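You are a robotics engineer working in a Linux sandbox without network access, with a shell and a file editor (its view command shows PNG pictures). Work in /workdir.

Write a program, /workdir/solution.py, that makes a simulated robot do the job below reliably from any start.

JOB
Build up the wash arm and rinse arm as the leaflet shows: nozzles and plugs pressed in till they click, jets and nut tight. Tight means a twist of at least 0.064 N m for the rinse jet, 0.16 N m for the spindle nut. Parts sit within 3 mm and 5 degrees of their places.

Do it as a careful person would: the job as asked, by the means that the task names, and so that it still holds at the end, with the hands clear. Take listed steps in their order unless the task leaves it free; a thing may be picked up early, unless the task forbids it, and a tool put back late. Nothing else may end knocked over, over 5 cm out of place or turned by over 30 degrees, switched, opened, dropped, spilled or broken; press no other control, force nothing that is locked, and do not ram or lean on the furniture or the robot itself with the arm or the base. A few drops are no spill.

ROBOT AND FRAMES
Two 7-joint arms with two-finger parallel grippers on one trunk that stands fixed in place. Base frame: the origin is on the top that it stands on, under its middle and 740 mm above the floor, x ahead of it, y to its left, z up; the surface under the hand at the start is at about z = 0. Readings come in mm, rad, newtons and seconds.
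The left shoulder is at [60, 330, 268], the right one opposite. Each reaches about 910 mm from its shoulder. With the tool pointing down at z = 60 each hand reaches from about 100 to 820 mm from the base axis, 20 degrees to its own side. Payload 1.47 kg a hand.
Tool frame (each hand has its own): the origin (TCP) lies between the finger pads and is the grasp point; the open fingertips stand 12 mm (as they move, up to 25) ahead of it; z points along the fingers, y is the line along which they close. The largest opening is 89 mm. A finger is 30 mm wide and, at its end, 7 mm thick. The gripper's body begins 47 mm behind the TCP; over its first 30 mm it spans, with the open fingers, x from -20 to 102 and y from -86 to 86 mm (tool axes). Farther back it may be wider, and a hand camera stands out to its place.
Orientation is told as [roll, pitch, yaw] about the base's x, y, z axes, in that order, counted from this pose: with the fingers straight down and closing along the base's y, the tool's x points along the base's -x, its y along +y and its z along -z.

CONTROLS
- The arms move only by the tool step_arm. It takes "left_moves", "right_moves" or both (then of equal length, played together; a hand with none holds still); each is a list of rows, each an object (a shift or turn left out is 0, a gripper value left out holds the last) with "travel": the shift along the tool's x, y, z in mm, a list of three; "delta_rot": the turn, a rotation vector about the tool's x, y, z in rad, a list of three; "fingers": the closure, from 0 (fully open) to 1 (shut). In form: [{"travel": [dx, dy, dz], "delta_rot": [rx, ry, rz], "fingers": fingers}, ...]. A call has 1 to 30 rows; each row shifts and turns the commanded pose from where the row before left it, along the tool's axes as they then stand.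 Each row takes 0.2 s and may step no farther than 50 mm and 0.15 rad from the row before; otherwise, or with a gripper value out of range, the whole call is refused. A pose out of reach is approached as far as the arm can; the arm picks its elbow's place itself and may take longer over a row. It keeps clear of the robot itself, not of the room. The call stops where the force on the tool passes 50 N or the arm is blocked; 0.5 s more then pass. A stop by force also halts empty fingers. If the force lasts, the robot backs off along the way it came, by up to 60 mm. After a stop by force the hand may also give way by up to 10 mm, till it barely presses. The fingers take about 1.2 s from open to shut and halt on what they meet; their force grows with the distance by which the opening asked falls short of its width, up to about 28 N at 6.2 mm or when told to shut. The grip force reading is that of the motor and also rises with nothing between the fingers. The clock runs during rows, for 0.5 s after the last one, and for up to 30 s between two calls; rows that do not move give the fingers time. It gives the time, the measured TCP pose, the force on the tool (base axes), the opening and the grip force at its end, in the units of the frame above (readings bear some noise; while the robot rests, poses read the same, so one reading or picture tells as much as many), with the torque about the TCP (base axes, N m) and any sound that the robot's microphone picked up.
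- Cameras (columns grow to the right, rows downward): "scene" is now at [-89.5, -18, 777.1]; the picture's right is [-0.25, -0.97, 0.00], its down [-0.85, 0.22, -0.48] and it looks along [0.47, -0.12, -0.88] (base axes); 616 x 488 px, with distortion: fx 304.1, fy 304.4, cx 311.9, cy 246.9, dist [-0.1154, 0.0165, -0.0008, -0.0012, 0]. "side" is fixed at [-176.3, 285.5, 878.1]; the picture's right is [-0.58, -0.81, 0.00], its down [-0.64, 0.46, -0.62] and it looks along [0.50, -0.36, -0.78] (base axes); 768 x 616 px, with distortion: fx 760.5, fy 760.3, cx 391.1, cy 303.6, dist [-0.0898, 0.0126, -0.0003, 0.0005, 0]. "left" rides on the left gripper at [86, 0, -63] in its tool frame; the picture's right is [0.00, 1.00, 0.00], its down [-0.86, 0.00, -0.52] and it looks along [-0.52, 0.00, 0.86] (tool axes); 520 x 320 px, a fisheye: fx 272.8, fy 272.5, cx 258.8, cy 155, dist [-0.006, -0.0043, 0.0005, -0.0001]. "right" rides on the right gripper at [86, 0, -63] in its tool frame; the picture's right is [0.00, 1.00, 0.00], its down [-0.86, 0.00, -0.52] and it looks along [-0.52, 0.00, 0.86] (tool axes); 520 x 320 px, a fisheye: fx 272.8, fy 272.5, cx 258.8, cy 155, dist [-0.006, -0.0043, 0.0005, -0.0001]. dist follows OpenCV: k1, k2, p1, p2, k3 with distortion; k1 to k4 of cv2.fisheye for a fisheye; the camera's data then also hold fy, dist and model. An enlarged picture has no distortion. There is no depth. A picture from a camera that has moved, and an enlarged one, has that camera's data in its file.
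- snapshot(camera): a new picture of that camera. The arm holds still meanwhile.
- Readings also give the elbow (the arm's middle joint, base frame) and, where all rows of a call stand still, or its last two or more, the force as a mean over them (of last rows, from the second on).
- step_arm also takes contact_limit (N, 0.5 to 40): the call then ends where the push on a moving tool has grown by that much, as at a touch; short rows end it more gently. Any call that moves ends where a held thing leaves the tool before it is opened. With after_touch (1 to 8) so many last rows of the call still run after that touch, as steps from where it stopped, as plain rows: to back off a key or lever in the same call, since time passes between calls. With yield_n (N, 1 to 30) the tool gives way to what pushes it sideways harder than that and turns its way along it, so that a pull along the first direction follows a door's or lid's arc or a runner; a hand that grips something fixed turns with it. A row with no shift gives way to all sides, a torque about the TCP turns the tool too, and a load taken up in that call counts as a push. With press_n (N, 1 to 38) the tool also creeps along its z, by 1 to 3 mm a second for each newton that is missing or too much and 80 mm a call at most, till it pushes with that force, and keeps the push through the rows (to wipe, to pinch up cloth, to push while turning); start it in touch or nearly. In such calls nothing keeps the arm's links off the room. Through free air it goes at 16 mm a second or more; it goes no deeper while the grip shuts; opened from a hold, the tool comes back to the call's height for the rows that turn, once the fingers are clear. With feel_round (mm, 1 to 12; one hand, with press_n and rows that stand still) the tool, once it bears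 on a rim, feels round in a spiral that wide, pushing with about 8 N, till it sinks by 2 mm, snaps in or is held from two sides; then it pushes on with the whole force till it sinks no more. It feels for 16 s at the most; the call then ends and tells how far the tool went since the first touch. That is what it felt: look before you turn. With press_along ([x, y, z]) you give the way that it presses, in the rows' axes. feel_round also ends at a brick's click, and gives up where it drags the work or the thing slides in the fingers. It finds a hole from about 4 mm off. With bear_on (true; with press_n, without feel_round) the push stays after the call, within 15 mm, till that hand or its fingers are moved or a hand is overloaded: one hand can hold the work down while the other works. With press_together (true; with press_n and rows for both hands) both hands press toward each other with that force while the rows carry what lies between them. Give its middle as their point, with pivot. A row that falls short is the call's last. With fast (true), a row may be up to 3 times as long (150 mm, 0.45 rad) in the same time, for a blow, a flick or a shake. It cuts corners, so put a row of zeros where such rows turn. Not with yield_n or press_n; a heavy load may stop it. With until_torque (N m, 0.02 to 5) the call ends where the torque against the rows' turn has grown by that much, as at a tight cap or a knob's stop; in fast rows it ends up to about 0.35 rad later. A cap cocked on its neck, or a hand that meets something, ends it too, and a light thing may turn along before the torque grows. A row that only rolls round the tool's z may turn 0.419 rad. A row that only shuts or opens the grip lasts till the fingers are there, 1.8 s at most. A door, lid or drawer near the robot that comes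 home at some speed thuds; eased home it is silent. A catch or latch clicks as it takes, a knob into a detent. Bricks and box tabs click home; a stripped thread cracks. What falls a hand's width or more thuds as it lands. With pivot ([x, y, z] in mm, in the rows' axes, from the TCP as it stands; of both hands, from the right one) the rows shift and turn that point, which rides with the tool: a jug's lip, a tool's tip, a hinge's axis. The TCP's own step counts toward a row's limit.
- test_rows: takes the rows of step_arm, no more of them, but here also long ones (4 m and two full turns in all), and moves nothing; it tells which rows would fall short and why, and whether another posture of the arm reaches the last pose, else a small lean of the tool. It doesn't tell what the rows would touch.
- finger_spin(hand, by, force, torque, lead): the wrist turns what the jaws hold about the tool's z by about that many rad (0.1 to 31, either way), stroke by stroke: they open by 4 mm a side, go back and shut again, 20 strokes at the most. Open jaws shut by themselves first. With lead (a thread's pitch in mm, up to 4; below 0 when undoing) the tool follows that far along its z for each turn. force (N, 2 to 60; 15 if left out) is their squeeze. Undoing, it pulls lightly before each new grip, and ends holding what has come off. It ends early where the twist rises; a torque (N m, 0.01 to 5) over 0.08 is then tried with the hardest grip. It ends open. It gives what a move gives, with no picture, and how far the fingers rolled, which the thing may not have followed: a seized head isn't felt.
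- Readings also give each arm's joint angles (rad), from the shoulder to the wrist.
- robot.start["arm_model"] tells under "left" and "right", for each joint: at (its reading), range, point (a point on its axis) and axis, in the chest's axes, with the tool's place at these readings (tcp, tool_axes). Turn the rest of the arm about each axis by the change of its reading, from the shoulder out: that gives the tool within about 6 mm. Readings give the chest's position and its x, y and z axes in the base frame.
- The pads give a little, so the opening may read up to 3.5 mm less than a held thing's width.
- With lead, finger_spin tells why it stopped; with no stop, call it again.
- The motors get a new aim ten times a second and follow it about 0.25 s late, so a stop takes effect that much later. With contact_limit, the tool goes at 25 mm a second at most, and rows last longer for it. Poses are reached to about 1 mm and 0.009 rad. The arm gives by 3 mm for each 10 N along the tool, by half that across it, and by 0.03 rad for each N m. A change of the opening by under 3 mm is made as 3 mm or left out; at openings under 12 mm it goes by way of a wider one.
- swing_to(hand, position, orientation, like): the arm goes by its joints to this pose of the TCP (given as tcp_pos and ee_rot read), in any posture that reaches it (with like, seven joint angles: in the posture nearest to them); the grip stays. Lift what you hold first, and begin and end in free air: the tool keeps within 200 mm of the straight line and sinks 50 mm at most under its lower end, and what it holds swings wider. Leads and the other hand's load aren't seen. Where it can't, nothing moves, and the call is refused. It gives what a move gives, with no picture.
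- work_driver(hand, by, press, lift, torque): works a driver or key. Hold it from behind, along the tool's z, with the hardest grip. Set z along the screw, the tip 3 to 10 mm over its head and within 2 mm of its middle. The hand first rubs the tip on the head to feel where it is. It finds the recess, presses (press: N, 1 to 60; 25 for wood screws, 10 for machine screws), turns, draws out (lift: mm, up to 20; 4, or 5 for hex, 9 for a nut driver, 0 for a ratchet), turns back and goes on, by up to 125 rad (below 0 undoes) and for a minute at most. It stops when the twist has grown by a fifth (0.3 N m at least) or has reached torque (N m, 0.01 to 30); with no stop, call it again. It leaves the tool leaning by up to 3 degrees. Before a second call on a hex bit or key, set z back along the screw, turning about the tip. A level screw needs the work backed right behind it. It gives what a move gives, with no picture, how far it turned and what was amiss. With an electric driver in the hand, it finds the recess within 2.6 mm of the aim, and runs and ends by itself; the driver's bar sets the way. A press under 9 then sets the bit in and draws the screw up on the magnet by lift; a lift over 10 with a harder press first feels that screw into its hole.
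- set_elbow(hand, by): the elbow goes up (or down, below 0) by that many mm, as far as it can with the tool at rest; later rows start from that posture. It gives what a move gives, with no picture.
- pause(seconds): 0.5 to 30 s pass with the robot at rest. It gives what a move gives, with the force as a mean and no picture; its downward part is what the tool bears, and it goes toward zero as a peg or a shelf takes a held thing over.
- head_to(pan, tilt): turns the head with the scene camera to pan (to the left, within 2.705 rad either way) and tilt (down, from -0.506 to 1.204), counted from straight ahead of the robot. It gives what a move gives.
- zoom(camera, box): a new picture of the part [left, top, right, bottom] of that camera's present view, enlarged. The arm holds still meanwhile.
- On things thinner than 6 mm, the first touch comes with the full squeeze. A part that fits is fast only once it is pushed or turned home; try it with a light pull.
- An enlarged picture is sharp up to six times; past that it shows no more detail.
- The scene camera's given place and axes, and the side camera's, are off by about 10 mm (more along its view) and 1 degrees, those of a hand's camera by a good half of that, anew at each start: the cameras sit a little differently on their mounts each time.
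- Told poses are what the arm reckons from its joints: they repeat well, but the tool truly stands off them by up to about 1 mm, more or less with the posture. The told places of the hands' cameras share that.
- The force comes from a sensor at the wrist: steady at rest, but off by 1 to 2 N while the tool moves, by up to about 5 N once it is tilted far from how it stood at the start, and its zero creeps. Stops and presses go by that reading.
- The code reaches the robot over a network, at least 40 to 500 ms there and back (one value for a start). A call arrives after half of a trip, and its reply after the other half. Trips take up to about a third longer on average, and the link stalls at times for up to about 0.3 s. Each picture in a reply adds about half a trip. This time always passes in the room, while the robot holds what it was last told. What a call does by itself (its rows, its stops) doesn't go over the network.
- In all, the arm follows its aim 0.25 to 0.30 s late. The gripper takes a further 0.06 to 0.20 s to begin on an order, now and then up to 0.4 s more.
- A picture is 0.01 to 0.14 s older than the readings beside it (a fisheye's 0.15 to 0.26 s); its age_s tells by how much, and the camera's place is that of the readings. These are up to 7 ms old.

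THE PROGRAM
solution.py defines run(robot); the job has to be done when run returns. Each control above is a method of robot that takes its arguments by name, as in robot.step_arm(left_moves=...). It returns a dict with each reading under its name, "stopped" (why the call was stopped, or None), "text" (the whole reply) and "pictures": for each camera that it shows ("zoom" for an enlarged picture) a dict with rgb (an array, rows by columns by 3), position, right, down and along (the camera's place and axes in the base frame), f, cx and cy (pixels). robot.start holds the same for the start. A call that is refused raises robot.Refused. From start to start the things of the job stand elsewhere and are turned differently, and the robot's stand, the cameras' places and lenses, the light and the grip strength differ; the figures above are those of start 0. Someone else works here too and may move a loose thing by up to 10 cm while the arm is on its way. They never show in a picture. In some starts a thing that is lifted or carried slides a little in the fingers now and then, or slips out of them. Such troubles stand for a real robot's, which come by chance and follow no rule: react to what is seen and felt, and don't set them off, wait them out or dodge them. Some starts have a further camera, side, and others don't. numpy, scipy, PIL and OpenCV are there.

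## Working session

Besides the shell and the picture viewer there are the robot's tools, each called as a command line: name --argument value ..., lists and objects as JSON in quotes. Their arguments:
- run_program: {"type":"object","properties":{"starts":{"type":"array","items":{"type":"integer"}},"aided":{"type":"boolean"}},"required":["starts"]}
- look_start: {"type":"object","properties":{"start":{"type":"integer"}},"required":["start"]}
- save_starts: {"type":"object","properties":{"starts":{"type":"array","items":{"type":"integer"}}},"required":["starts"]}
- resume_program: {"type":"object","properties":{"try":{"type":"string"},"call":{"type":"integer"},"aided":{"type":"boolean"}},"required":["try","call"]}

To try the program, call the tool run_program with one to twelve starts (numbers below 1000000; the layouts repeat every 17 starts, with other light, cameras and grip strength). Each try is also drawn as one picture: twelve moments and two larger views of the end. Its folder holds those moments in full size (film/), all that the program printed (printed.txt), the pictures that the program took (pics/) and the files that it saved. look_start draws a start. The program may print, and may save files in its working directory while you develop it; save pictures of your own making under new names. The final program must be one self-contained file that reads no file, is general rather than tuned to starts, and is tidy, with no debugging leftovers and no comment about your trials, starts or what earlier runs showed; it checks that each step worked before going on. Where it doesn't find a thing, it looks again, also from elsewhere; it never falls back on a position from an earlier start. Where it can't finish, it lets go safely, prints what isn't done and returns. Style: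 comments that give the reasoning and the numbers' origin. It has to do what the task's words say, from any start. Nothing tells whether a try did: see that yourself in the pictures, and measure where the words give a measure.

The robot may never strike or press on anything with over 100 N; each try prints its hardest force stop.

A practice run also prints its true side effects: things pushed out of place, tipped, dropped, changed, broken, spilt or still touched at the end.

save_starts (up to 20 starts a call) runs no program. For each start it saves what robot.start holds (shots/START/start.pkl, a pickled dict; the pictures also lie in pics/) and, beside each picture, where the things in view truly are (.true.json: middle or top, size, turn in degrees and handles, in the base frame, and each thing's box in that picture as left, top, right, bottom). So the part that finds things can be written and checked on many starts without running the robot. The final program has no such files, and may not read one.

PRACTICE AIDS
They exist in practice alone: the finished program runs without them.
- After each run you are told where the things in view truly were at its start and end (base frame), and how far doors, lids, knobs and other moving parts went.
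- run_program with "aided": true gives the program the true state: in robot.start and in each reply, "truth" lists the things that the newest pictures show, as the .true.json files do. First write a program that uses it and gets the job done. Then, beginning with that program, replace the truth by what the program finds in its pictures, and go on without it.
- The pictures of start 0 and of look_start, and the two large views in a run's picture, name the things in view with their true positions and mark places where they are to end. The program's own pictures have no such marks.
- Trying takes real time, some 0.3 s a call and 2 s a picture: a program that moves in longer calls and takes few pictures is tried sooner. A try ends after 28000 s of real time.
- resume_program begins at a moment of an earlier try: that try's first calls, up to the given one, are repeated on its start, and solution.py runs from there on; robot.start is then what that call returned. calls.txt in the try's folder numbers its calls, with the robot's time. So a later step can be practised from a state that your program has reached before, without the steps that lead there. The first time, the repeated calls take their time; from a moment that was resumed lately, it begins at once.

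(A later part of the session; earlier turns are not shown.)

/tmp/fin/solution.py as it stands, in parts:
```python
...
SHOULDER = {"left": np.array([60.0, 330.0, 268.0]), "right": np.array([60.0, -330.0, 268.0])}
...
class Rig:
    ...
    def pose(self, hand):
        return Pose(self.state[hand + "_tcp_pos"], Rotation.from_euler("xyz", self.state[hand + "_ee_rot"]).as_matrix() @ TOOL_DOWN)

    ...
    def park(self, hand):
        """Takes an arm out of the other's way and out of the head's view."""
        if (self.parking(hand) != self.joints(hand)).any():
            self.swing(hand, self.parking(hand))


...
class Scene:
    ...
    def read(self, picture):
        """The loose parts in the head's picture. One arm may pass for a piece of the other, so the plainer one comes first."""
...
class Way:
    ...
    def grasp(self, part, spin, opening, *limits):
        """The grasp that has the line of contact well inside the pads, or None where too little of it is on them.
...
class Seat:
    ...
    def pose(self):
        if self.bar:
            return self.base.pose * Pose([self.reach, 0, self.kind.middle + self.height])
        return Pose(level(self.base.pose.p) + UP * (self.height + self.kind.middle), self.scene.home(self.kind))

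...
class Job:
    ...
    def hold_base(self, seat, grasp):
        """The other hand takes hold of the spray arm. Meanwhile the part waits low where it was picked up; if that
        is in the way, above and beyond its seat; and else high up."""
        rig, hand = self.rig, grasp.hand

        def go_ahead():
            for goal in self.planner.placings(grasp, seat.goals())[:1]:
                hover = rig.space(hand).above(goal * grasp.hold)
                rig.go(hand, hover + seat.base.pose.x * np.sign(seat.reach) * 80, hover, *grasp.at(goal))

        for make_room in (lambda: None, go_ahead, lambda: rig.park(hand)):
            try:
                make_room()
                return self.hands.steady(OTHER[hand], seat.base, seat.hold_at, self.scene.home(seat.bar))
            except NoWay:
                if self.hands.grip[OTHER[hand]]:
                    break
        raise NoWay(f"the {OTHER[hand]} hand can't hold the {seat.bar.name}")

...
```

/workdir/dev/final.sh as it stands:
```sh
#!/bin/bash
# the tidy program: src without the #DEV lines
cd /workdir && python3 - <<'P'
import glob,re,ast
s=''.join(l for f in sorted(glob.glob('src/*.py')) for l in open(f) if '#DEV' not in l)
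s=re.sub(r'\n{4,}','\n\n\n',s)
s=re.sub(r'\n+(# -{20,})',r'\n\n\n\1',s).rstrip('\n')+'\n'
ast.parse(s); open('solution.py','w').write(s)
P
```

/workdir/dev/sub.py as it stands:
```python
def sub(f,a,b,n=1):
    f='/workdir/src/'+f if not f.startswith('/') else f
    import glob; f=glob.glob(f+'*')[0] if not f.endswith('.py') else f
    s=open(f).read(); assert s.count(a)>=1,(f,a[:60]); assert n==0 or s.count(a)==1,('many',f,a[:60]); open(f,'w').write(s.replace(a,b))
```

```bash
cd /workdir; cat src/40_motion.py; sed -n 1,146p src/80_job.py
```

```text
# ---------------------------------------------------------------- planning moves

NO_BALLS = np.zeros((0, 4))
FIRST_MOVING, FIRST_ELBOW, FIRST_WRIST, FIRST_TOOL = 4, 11, 20, len(ARM_BALLS)     # places in the list of an arm's balls
JOINT_WEIGHT = np.array([1.0, 1.2, 0.8, 1.0, 0.6, 0.6, 0.3])
EASY_POSTURE = np.array([0.3, -0.1, 0.0, 2.0, 0.0, 1.3, 0.0])       # elbow up, hand down in front
# The hand high up ahead of its own shoulder. The first of these hides least from the head, the last needs least room.
PARKING = np.array([[q, -0.25, 0.05 - q, 1.75, 0.0, 1.55, 0.0] for q in (0.55, 0.3, 0.1, -0.1, -0.3)])


class Space:
    """The room that one arm has while the other stands still.

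    The whole arm keeps clear of the `room` and the `work`, and stays above all loose parts. Near the parts (`close`)
    the hand itself is left out of that, as its true shape is checked against them."""

    def __init__(self, hand, tool_balls, room, work, other_balls, leeway=0.0):
        self.hand, self.tool_balls, self.room, self.work, self.leeway = hand, tool_balls, room, work, leeway
        self.other, self.other_radii = other_balls

    def margins(self, centres, radii):
        """How far each ball is from the nearest thing, less the margin that it is given."""
        least = centres[..., 2] - CLUTTER_TOP - 6
        for solid in self.room + self.work:
            least = np.minimum(least, solid.distance(centres) - 14)
        return least - radii

    def elbow_room(self, centres, radii):
        """How far elbow and forearm are from the room. They need more than the rest, as the arm picks its elbow's place itself."""
        return (gap(centres[..., FIRST_ELBOW:FIRST_WRIST + 4, :], self.room) - radii[FIRST_ELBOW:FIRST_WRIST + 4]).min(-1)

    def clearance(self, q, close=False):
        centres, radii = arm_balls(self.hand, q, self.tool_balls)
        moving = slice(FIRST_MOVING, FIRST_TOOL if close else None)
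        c, r = centres[..., moving, :], radii[moving]
        least = np.minimum(self.margins(c, r).min(-1), self.between(c, r, self.other, self.other_radii) - 15)
        least = np.minimum(least, self.elbow_room(centres, radii) - 25)
        if close:       # the hand may come near the other hand, but not near the other arm
            least = np.minimum(least, self.between(centres[..., FIRST_TOOL:, :], radii[FIRST_TOOL:],
                                                   self.other[:FIRST_TOOL], self.other_radii[:FIRST_TOOL]) - 12)
        own = self.between(centres[..., FIRST_WRIST:, :], radii[FIRST_WRIST:], centres[..., :FIRST_ELBOW, :], radii[:FIRST_ELBOW])
        folded = self.between(centres[..., FIRST_TOOL:, :], radii[FIRST_TOOL:],
                              centres[..., FIRST_ELBOW:FIRST_WRIST + 1, :], radii[FIRST_ELBOW:FIRST_WRIST + 1])
        # The robot's own guard holds the tool up to 22 mm off the column under its shoulder, and 17 mm off the other one.
        near, far = (self.between(centres[..., FIRST_TOOL:, :], radii[FIRST_TOOL:], c[..., :FIRST_MOVING + 1, :], r[:FIRST_MOVING + 1])
                     for c, r in ((centres, radii), (self.other, self.other_radii)))
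        return np.minimum.reduce([least, own - 10, folded - 10, np.minimum(near - 24, far - 20) + self.leeway])

    @staticmethod
    def between(a, a_radii, b, b_radii):
        squares = (a * a).sum(-1)[..., :, None] + (b * b).sum(-1)[..., None, :] - 2 * a @ np.swapaxes(b, -1, -2)
        return (np.sqrt(np.maximum(squares, 0)) - a_radii[:, None] - b_radii).min((-1, -2))

    def above(self, pose):
        """The pose, raised till the tool is in free air. Beside a wall it has to draw away from that as well."""
        rises, away = np.arange(40, 230, 10)[:, None] * UP, level(nearest(self.room, pose.p).outward(pose.p))
        for shifts in (rises + aside * away for aside in (0, 20, 40)):
            free = self.margins(pose(self.tool_balls[:, :3]) + shifts[:, None], self.tool_balls[:, 3]).min(-1) > 4
            if free.any():
                return pose + shifts[free.argmax()]
        return pose + rises[-1]

    def costs(self, q, near):
        """How poor postures are: far from `near`, awkward, cramped, near a joint's end or near a singularity."""
        room = self.clearance(q, close=True)
        agility = np.linalg.svd(jacobian(self.hand, q), compute_uv=False)[..., -1]
        return (0.3 * norm((q - near) * JOINT_WEIGHT) + 0.6 * norm(((q - EASY_POSTURE) * JOINT_WEIGHT)[..., :6])
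                + np.where(room > -3, np.maximum(25 - room, 0) / 15, np.inf)
                + 4 * np.maximum(0.45 - joint_room(q), 0) + 25 * np.maximum(0.09 - agility, 0))

    def line(self, q, poses, close=True):
        """The posture after straight moves through the poses, or None where the arm can't make them."""
        floor = min(-5.0 if close else 0.0, float(self.clearance(q, close)) - 0.5)
        for pose in poses:
            path = follow(self.hand, q, pose)
            if path is None or self.clearance(path, close).min() < floor:
                return None
            q = path[-1]
        return q

    def entry(self, poses, near):
        """A posture in free air at poses[0] from which straight moves lead through the rest, and its cost."""
        q = postures(self.hand, poses[-1])
        q = q[(np.abs(q[:, 0]) < 2.6) & (np.abs(q[:, 2]) < 2.4) & (q[:, 3] > 0.55)]
        costs, tried = self.costs(q, near) if len(q) else [], []
        for i in np.argsort(costs):
            if costs[i] == np.inf or len(tried) == 5:
                break
            if all(np.abs(q[i] - other).max() > 0.2 for other in tried):
                start = self.line(q[i], poses[-2::-1])
                if start is not None and self.clearance(start) > 2.5 and self.line(start, poses[1:]) is not None:
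                    return start, costs[i]
                tried.append(q[i])
        return None, np.inf

    def free(self, a, b, floor):
        steps = 2 + int(np.abs((b - a) * JOINT_WEIGHT).sum() / 0.035)
        return self.clearance(np.linspace(a, b, steps)).min() >= floor

    def path(self, start, goal, rng):
        """Postures to swing through, each leg straight in the joints (two trees grown at random till they meet)."""
        floor = min(0.0, float(self.clearance(start)) - 2)
        if self.free(start, goal, floor):
            return [goal]
        trees = [([start], [-1]), ([goal], [-1])]
        for count in range(1500):
            grown, met = trees[count % 2], trees[1 - count % 2]
            spread = 0.25 + min(count, 300) / 300
            wish = np.clip(start + rng.random() * (goal - start) + rng.normal(size=7) * spread, JOINT_LOW + 0.15, JOINT_HIGH - 0.15)
            i = int(norm((np.array(grown[0]) - wish) * JOINT_WEIGHT).argmin())
            step = wish - grown[0][i]
            new = grown[0][i] + step * min(1, rng.uniform(0.15, 0.8) / norm(step * JOINT_WEIGHT))
            if self.clearance(new) < max(floor, -3) or not self.free(grown[0][i], new, floor):
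                continue
            grown[0].append(new)
            grown[1].append(i)
            j = int(norm((np.array(met[0]) - new) * JOINT_WEIGHT).argmin())
            if self.free(new, met[0][j], floor):
                legs = self.branch(grown, len(grown[0]) - 1)[::-1] + self.branch(met, j)
                return self.shortened(legs[::-1] if count % 2 else legs, floor)
        return None

    def detour(self, start, legs):
        """The length of the tool's track through some postures. What it runs high up counts double, and far more
        what it runs with the elbow near a wall."""
        q = np.concatenate([np.linspace(a, b, 12) for a, b in zip([start, *legs], legs)])
        track, room = chain(self.hand, q)[1][:, 7], self.elbow_room(*arm_balls(self.hand, q[1:], NO_BALLS))
        return norm(np.diff(track, axis=0)) @ (1 + ramp(track[1:, 2], 200, 350) + 8 * ramp(room, 90, 25))

    @staticmethod
    def branch(tree, i):
        nodes = []
        while i >= 0:
            nodes.append(tree[0][i])
            i = tree[1][i]
        return nodes

    def shortened(self, legs, floor):
        kept, i = [], 0
        while i < len(legs) - 1:
            i = next(j for j in range(len(legs) - 1, i, -1) if j == i + 1 or self.free(legs[i], legs[j], floor))
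            kept.append(legs[i])
        return kept


# ---------------------------------------------------------------- the robot

STILL = {"travel": [0, 0, 0]}
ROLL_STEP = 0.25    # rad a row


def rows_between(start, goal, step):
    """The rows of a straight move, each of at most `step` mm, and turning in proportion."""
    twist = turn_of(start.R.T @ goal.R)
    count = 1 + int(max(norm(goal.p - start.p), 320 * norm(twist)) / step)
    return [{"travel": (turn(twist * k / count).T @ start.local(goal.p) / count).tolist(), "delta_rot": (twist / count).tolist()}
            for k in range(count)]


class Rig:
    """The robot's controls in the base frame, with every move checked against the room first."""

    def __init__(self, robot):
        self.robot, self.state = robot, robot.start
        self.room, self.work = list(MAST), []               # what the arms keep clear of: the fixed and the built
        self.load = {hand: NO_BALLS for hand in HANDS}      # balls round what a hand carries, in its tool frame
        self.axes = {hand: self.pose(hand).R for hand in HANDS}     # as commanded; the measured ones lag by up to 0.01 rad
        self.leeway = 0.0       # how much nearer to the columns a hand may try to go; at worst the guard holds it back
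        self.rng = np.random.default_rng(0)
        self.heard = ""

    def call(self, control, **arguments):
        """A stop at a force or twist that was asked for is an outcome; any other stop is trouble."""
        try:
            reply = getattr(self.robot, control)(**arguments)
        except self.robot.Refused as refusal:
            raise NoWay(f"{control} was refused: {refusal}") from refusal
        if "left_tcp_pos" in reply:
            self.state = reply
        for hand in HANDS:
            for row in arguments.get(hand + "_moves", ()):
                self.axes[hand] = self.axes[hand] @ turn(row.get("delta_rot", [0, 0, 0]))
            if reply.get("stopped") or arguments.get("hand") == hand:
                self.axes[hand] = self.pose(hand).R
        self.heard += "".join(line for line in reply["text"].splitlines() if line.startswith("heard"))
        stopped = reply.get("stopped") or ""
        if "left the tool" in stopped:
            raise Dropped(stopped)
        if stopped and "as was asked" not in stopped and not {"torque", "lead", "until_torque", "feel_round"} & set(arguments):
            raise Trouble(stopped)
        return reply

    def pose(self, hand):
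        return Pose(self.state[hand + "_tcp_pos"], Rotation.from_euler("xyz", self.state[hand + "_ee_rot"]).as_matrix() @ TOOL_DOWN)

    def joints(self, hand):
        return np.array(self.state[hand + "_joint angles"], float)

    def opening(self, hand):
        return self.state[hand + "_gripper_width"]

    def force(self, hand):
        return np.array(self.state.get(hand + "_mean force", self.state[hand + "_contact_force"]), float)

    def tool_balls(self, hand):
        return np.concatenate([hand_balls(self.opening(hand)), self.load[hand]])

    def space(self, hand, tool_balls=None, alone=False):
        """With `alone`, the other arm is taken to be parked."""
        other = OTHER[hand]
        balls = arm_balls(other, self.parking(other) if alone else self.joints(other), self.tool_balls(other))
        return Space(hand, self.tool_balls(hand) if tool_balls is None else tool_balls, self.room, self.work, balls, self.leeway)

    def play(self, hand, rows, **options):
        """Gives whether the rows ended at a touch."""
        return any(self.call("step_arm", **{hand + "_moves": rows[first:first + 30]}, **options)["stopped"]
                   for first in range(0, len(rows), 30))

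    def rows(self, hand, poses, step):
        """The rows of straight moves through some poses."""
        lag = Pose([0, 0, 0], self.pose(hand).R.T @ self.axes[hand])
        way = [pose * lag for pose in (self.pose(hand), *poses)]
        return [row for a, b in zip(way, way[1:]) for row in rows_between(a, b, step)]

    def move(self, hand, poses, step, **options):
        if self.space(hand).line(self.joints(hand), poses) is None:
            raise NoWay(f"the {hand} arm has no room for a straight move")
        return self.play(hand, self.rows(hand, poses, step), **options)

    def shift(self, hand, by, step=45.0, **options):
        return self.play(hand, self.rows(hand, [self.pose(hand) + by], step), **options)

    def nudge(self, changes):
        """For each hand, changes the force on the tool by a first vector and shifts it by a second. A pushed arm also
        gives sideways and tilts, which jams a peg, so that is made up for. A rest follows, so that the forces read true."""
        moves = {}
        for hand, (force, shift) in changes.items():
            J, axes = jacobian(hand, self.joints(hand)), self.axes[hand]
            give = J / JOINT_SPRINGS @ J[:3].T @ force
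            travel = axes.T @ (shift - 1000 * give[:3]) - TOOL_GIVE @ axes.T @ force
            moves[hand + "_moves"] = [{"travel": (travel / 2).tolist(), "delta_rot": (-axes.T @ give[3:] / 2).tolist()}] * 2 + [STILL] * 2
        self.call("step_arm", **moves)

    def roll_room(self, hand, angle):
        """The rows that roll the tool clockwise by an angle, or by as much of it as the arm has room for."""
        space, q, tool, rows = self.space(hand), self.joints(hand), self.pose(hand), []
        while len(rows) * ROLL_STEP < angle:
            q = space.line(q, [tool * Pose([0, 0, 0], about_z((len(rows) + 1) * ROLL_STEP))])
            if q is None:
                break
            rows.append({"delta_rot": [0, 0, ROLL_STEP]})
        return rows

    def settle(self, hand, goal):
        """Along each of the base's axes the tool sticks, and then slips by a millimetre or 0.009 rad. The readings
        show where that leaves it, so it is nudged along those axes where another such step brings it nearer."""
        for _ in range(4):
            now = self.pose(hand)
            shift, twist = goal.p - now.p, turn_of(goal.R @ now.R.T)
            shift, twist = shift * (np.abs(shift) > [0.6, 0.6, 0.8]), twist * (np.abs(twist) > 0.008)
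            if not shift.any() and not twist.any():
                break
            self.play(hand, self.rows(hand, [Pose(now.p + shift, turn(twist) @ now.R)], 12) + [STILL])

    def feel(self, hand, way, length, wary=(), step=4.0, limit=3.0):
        """Goes along a direction till the tool touches something, and gives whether it did. Within 3 mm of the
        distances `wary` it creeps by 1 mm a row, as a stop takes effect a quarter of a second late."""
        steps = []
        while sum(steps) < length - 0.01:
            gone = sum(steps)
            steps.append(min(max(min([at - 3 - gone for at in wary if gone < at + 3] + [step]), 1), length - gone))
        way = self.axes[hand].T @ way
        return self.play(hand, [{"travel": (way * step).tolist()} for step in steps], contact_limit=limit)

    def rest(self, hand, rows=2, **options):
        return self.play(hand, [STILL] * rows, **options)

    def fingers(self, hand, opening):
        if abs(opening - self.opening(hand)) > 1:
            self.play(hand, [{"fingers": float(np.clip(1 - opening / FULL_OPENING, 0, 1))}])

    def swing(self, hand, goal):
        """Goes through free air to a posture, along the best of several paths."""
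        for _ in range(3):
            space, start = self.space(hand), self.joints(hand)
            paths = list(takewhile(bool, (space.path(start, goal, self.rng) for _ in range(8))))
            if not paths:
                break
            try:
                for leg in min(paths, key=lambda legs: space.detour(start, legs)):
                    self.swing_leg(hand, leg)
                return
            except NoWay:
                continue
        raise NoWay(f"the {hand} arm finds no path")

    def swing_leg(self, hand, goal, longest=0.7):
        """swing_to takes a short leg straight in the joints, as it was checked; on a long one it may pick a way of
        its own or refuse. So legs are cut up, and more finely where one is refused."""
        start = self.joints(hand)
        count = int(np.ceil(np.abs((goal - start) * [1, 1, 1, 1, 1, 1, 0.5]).max() / longest - 0.01))
        for q in np.linspace(start, goal, count + 1)[1:]:
            pose = tool_pose(hand, q)
            try:
                self.call("swing_to", hand=hand, position=pose.p.tolist(), like=q.tolist(),
                          orientation=Rotation.from_matrix(pose.R @ TOOL_DOWN).as_euler("xyz").tolist())
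            except NoWay:
                if longest < 0.2:
                    raise
                return self.swing_leg(hand, goal, longest / 2)
            if norm(chain(hand, q)[1] - chain(hand, self.joints(hand))[1]).max() > 60:      # the checked path doesn't start here
                raise NoWay(f"the {hand} arm has put its elbow elsewhere")

    def go(self, hand, *poses, step=45.0):
        """Goes through free air to the first pose, in a posture from which straight moves lead through the others.
        It goes straight, or up, across and down, where that is safe and leaves the arm about as well placed as a swing would."""
        space, now = self.space(hand), self.joints(hand)
        start, cost = space.entry(poses, now)
        ends = [self.pose(hand), poses[0]]
        top = max(pose.p[2] for pose in ends)
        for way in [ends[1:]] + [[*(pose + UP * (z - pose.p[2]) for pose in ends), ends[1]] for z in (top, top + 90)]:
            first = space.line(now, way, close=False)
            last = None if first is None else space.line(first, poses[1:])
            if last is not None and space.costs(last, now) < cost + 0.6:
                self.play(hand, self.rows(hand, way, step))
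                return
        if start is None:
            raise NoWay(f"the {hand} arm has no posture for this")
        self.swing(hand, start)

    def rise(self, hand):
        """Goes up into free air, or as far toward it as the arm can."""
        space, now = self.space(hand), self.pose(hand)
        if space.margins(now(space.tool_balls[:, :3]), space.tool_balls[:, 3]).min() < 0:
            way = space.above(now).p - now.p
            for share in np.arange(1, 0, -8 / norm(way)):
                if space.line(self.joints(hand), [now + share * way]) is not None:
                    self.shift(hand, share * way, 25)
                    return

    def parking(self, hand):
        """The posture that an arm has once it is parked."""
        now = self.joints(hand)
        postures = PARKING + np.eye(7)[6] * np.clip(now[6], -2.5, 2.5)
        space = Space(hand, self.tool_balls(hand), self.room, self.work, (SHOULDER[OTHER[hand]][None], np.zeros(1)))
        best = postures[np.minimum(space.clearance(postures), 1).argmax()]
        return now if np.abs(now - best).max() < 0.1 else best

    def park(self, hand):
        """Takes an arm out of the other's way and out of the head's view."""
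        if (self.parking(hand) != self.joints(hand)).any():
            self.swing(hand, self.parking(hand))


# ---------------------------------------------------------------- the job

HOLD_AT = {WASH_ARM: 178, RINSE_ARM: 102}       # the wash arm is held at its end, the rinse arm between its jets


class Seat:
    """Where a part belongs: on the manifold's axis with its lower end at `height`, or in the arm's hole at `reach`."""

    def __init__(self, scene, kind, height, bar=None, reach=0.0):
        self.scene, self.kind, self.height, self.bar, self.reach = scene, kind, height, bar, reach
        self.pad_gap = 3.0 if bar else 1.5                  # a part that is pressed in may slide a little in the pads
        self.hold_at = -np.sign(reach) * (135 if abs(reach) == 70 else HOLD_AT.get(bar, 0))     # keeps the hands apart
        self.fastens = bool(bar) or kind is NUT             # a ring or an arm need only lie there
        self.part, self.done = None, False                  # a part may lie on it without being home

    @property
    def base(self):
        return next(part for part in self.scene.built if part.kind is self.bar) if self.bar else self.scene.manifold

    def pose(self):
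        if self.bar:
            return self.base.pose * Pose([self.reach, 0, self.kind.middle + self.height])
        return Pose(level(self.base.pose.p) + UP * (self.height + self.kind.middle), self.scene.home(self.kind))

    def goals(self):
        return [self.pose() * Pose([0, 0, 0], about_z(a)) for a in np.radians(range(0, 360, 180 if self.kind in ARMS else 30))]

    def hands(self, nearer_first):
        """Each hand fills the wash arm's holes on its own side, while the other holds the other end."""
        return [HANDS[self.reach < 0]] if self.bar is WASH_ARM else nearer_first

    def takes(self, held):
        """Whether a part is so far into its hole that it may be fast there, or so far down the spindle that it can be left."""
        offset = held.pose.p - self.pose().p
        return norm(level(offset)) < 8 and offset[2] < (10 if self.fastens else 25)

    def put(self, part, pose):
        """Notes that a part now lies on it."""
        self.clear()
        self.part, part.pose, part.close = part, pose, True
        self.base.carried.append(part)
        self.scene.built.append(part)
        self.scene.update_work()

    def clear(self):
        if self.part:
            self.base.carried.remove(self.part)
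            self.scene.built.remove(self.part)
        self.part = None

    def look(self):
        """Finds out whether a part lies on it, or has stopped short of it: in the hole, or on a step of the spindle."""
        self.clear()
        pose = self.pose()
        steps = (0, 4, 8) if self.bar else {0, 8, 20 * (self.kind is BUSH), max(SHOULDER_TOP - self.height, 0)}
        pictures = self.scene.views(pose.p + max(steps) / 2 * UP, min(self.kind.radius, 80) + 20 + max(steps) / 2, 200, self.base)
        views, firmness = [(picture, picture.hidden) for picture in pictures], stiffness([3, 3, 3], [0.1, 0.1, 0.3])
        found = max((Part(self.kind, *fit_widely(views, self.kind.features, pose + step * UP, firmness, (5, 3, 2, 1.2, 0.8)))
                     for step in steps), key=lambda part: part.share)
        print('  on seat?', found.pose.p - pose.p, found, self.kind in ARMS or max(coloured(*view, found) for view in views), 'pic', pictures[0].index)  #DEV
        if found.share > 0.55 and (self.kind in ARMS or max(coloured(*view, found) for view in views) > 0.3):
            self.put(found, found.pose)
            # The wash arm's bore is wide, as the bush goes into it; so it still has to be centred.
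            self.done = not self.fastens and self.kind is not WASH_ARM and found.pose.p[2] - pose.p[2] < 1.5 and found.tilt() < 4
        return bool(self.part)

    def __str__(self):
        return self.kind.name + (f" at {self.reach:+.0f} mm" if self.bar else "")


class Job:
    def __init__(self, robot):
        self.rig = Rig(robot)
        self.eyes = Eyes(self.rig)
        self.scene = scene = Scene(self.rig, self.eyes)
        self.planner = Planner(self.rig, scene)
        self.hands = Hands(self.rig, self.eyes, scene, self.planner)
        # The leaflet's order. Heights on the spindle add up the parts' own; in the arms they count from the hub's middle.
        # The inner jets come first, so that the hand that holds the arm is never near the one that turns.
        self.seats = ([Seat(scene, kind, height) for kind, height in ((SEAL, 39), (THRUST, 48), (WASH_ARM, 56), (BUSH, 60))]
                      + [Seat(scene, NOZZLE, -3, WASH_ARM, reach) for reach in (60, 100, 140, -60, -100, -140)]
                      + [Seat(scene, PLUG, -3, WASH_ARM, reach) for reach in (-180, 180)]
                      + [Seat(scene, SPACER, 91), Seat(scene, RINSE_ARM, 107)]
                      + [Seat(scene, JET, -1.3, RINSE_ARM, reach) for reach in (70, -70, 135, -135)]
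                      + [Seat(scene, TOP_WASHER, 125), Seat(scene, NUT, 134.3)])

    def set_up(self):
        self.eyes.find_bench()
        for hand in HANDS:
            self.rig.park(hand)
        self.eyes.calibrate()
        self.scene.fixtures = [solid.moved(self.eyes.bench) for solid in (*RACKS.values(), *RESTS, MAT, TABLE)]
        self.scene.survey()

    def candidates(self, kind, seat):
        """The loose parts of a kind, the handiest first."""
        def cost(part):
            room = min([norm(part.pose.p - other.pose.p) for other in self.scene.loose if other is not part] + [60])
            return (part.tilt() > 30) - 0.5 * part.close - room / 60 - 2 * min(part.share, 0.6) + norm(part.pose.p - seat.pose().p) / 600

        return sorted((part for part in self.scene.loose if part.kind is kind), key=cost)

    def blocker(self, part, plan):
        """The first thing to move so that `plan`, told which parts to disregard, finds a way."""
        skin = part.skin(8)
        others = [other for other in self.scene.loose if other is not part and not apart(skin, other.solids(), 110)]
        others.sort(key=lambda other: gap(skin, other.solids()).min())
        return next((others[count] for count in range(min(len(others), 4)) if plan(others[:count + 1])), None)

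    def improve(self, part, wish, useful=lambda part: True, depth=2):
        """One step toward having a part upright at a free and useful spot. Gives whether there was one to take."""
        if not part.close:
            try:
                self.scene.measure(part)
                return True
            except NoWay:
                pass
        elif plan := self.planner.better_place(part, wish, useful):
            self.hands.relocate(*plan)
            return True
        other = depth and self.blocker(part, lambda without: self.planner.better_place(part, wish, useful, without))
        print('blocker of', part, ':', other)  #DEV
        return bool(other) and self.improve(other, other.pose.p, depth=depth - 1)

    def turn_bar(self, bar, axes):
        """Turns a fitted arm about the spindle by one of its ends, the one nearer to the robot first."""
        for side in sorted((1, -1), key=lambda side: side * (bar.pose.x[0] + axes[0, 0])):
            reach = side * HOLD_AT[bar.kind]
            for hand in self.scene.hands_for(bar.pose([reach, 0, 0])):
                if self.planner.on_bar(hand, bar, reach, axes):
                    self.rig.park(OTHER[hand])
                    self.hands.steady(hand, bar, reach, axes)
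                    self.hands.let_go(hand)
                    return True
        return False

    def uncover(self, part):
        """Turns a fitted arm away from a part that has come to lie under it or close beside it."""
        for bar in self.scene.bars():
            along, across, _ = bar.pose.local(part.pose.p)
            if abs(across) < 60 and abs(along) < bar.kind.radius + 60:
                return self.turn_bar(bar, about_z(-0.6 * np.sign(along * across)) @ bar.pose.R)
        return False
```

```bash
cd /workdir; python3 - <<'E'
exec(open('/workdir/dev/sub.py').read())
sub('80', """        is in the way, above and beyond its seat; and else high up.\"\"\"
        rig, hand = self.rig, grasp.hand
""", """        is in the way, above and beyond its seat; and else high up.\"\"\"
        rig, hand = self.rig, grasp.hand
        shut_in = abs(rig.pose(hand).p[1] - SHOULDER[hand][1]) > 480    # from so far across, the other arm would bar the way back
""")
sub('80', """        for make_room in (lambda: None, go_ahead, lambda: rig.park(hand)):""", """        for make_room in (lambda: None, go_ahead, lambda: rig.park(hand))[int(shut_in):]:""")
E
dev/final.sh; cp solution.py /tmp/fin/; (SRC=/tmp/fin OMP_NUM_THREADS=1 timeout 570 python3 dev/mock.py 11 16 0 1 2 2>&1 | cut -c1-150 > /tmp/ma.txt) & (SRC=/tmp/fin OMP_NUM_THREADS=1 timeout 570 python3 dev/mock.py 3 4 5 7 8 2>&1 | cut -c1-150 > /tmp/mb.txt); wait; cat /tmp/ma.txt /tmp/mb.txt
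```

```text
  swings 229 z>550 0 max 424.0 room<40 3 back 5 back&near 2 views [0. 0. 0. 0. 0.]
11 ok cpu 78 sim 2209 calls 870 r:bush0>0p0 r:sleeve0>0p0 r:jet0>0p0 r:jet90>0p-60 r:jet90>0p-56 l:nozzle90>0p-60 l:nozzle90>0p-56 l:nozzle90>0p-48 l:
  swings 197 z>550 0 max 529.0 room<40 0 back 6 back&near 4 views [0. 0. 0. 0. 0.]
16 ok cpu 86 sim 2118 calls 820 l:washer0>0p15 r:bush0>0p0 r:sleeve0>0p0 r:nut0>0p0 r:jet0>0p0 l:nozzle90>90p0 l:nozzle90>0p-60 l:nozzle90>90p0E l:noz
  swings 212 z>550 0 max 427.0 room<40 23 back 12 back&near 2 views [0. 0. 0. 0. 0.]
0 ok cpu 75 sim 2065 calls 801 l:nozzle90>90p0E r:nozzle90>0p-60 l:nozzle90>90p0 l:nozzle90>0p-60 l:nozzle90>0p-60 l:nozzle90>90p0E l:nozzle90>0p34 l:
  swings 200 z>550 0 max 455.0 room<40 0 back 4 back&near 0 views [0. 0. 0. 0. 0.]
1 ok cpu 194 sim 2131 calls 830 r:sleeve0>0p0 r:nut0>0p0 l:nozzle90>90p15 l:nozzle90>0p-60 l:nozzle90>90p34 l:nozzle90>0p-56 l:nozzle90>0p30 [wash noz
  swings 133 z>550 0 max 466.0 room<40 1 back 1 back&near 2 views [0. 0. 0. 0. 0.]
3 ok cpu 59 sim 2032 calls 784 r:sleeve0>0p0 l:nozzle0>0p0 r:bush180>110p-40 r:bush110>90p0 r:bush90>0p-60 l:nozzle90>90p0 l:nozzle90>0p30 l:nozzle90>
  swings 205 z>550 0 max 432.0 room<40 2 back 8 back&near 4 views [0. 0. 0. 0. 0.]
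4 ok cpu 136 sim 2267 calls 888 r:sleeve0>0p0 r:washer0>0p0 r:jet0>0p0 l:nozzle90>90p0 l:nozzle90>0p-60 l:nozzle90>90p15 l:nozzle90>0p-60 l:nozzle90>9
  swings 191 z>550 0 max 414.0 room<40 0 back 12 back&near 3 views [0. 0. 0. 0. 0.]
5 ok cpu 76 sim 1978 calls 771 r:bush0>0p0 l:nozzle0>0p0 r:nut0>0p0 l:nozzle90>0p-60 l:nozzle90>90p15 l:nozzle90>0p-56 l:nozzle90>90p-30 l:nozzle90>0p
  swings 210 z>550 0 max 436.0 room<40 0 back 5 back&near 2 views [0. 0. 0. 0. 0.]
7 ok cpu 93 sim 2282 calls 903 r:sleeve0>0p0 l:nozzle90>90p0 r:nut0>0p0 r:jet0>0p0 r:jet0>0p15 l:nozzle90>0p-60 l:nozzle90>90p0E l:nozzle90>0p-60 l:no
  swings 169 z>550 0 max 414.0 room<40 2 back 3 back&near 3 views [0. 0. 0. 0. 0.]
8 ok cpu 66 sim 2102 calls 818 r:sleeve0>0p0 r:washer0>0p0 r:jet0>0p0 l:nozzle90>90p-56 l:nozzle90>0p30 l:nozzle90>90p-15 l:nozzle90>0p30 l:nozzle90>0
```

```bash
cd /workdir; cp -r src /tmp/src_054; grep -c "#DEV" solution.py; python3 -c "import ast;ast.parse(open('solution.py').read())"; md5sum solution.py
```

```text
0
4306a1586e91562b2cbf69e30ecdaedc  solution.py
```

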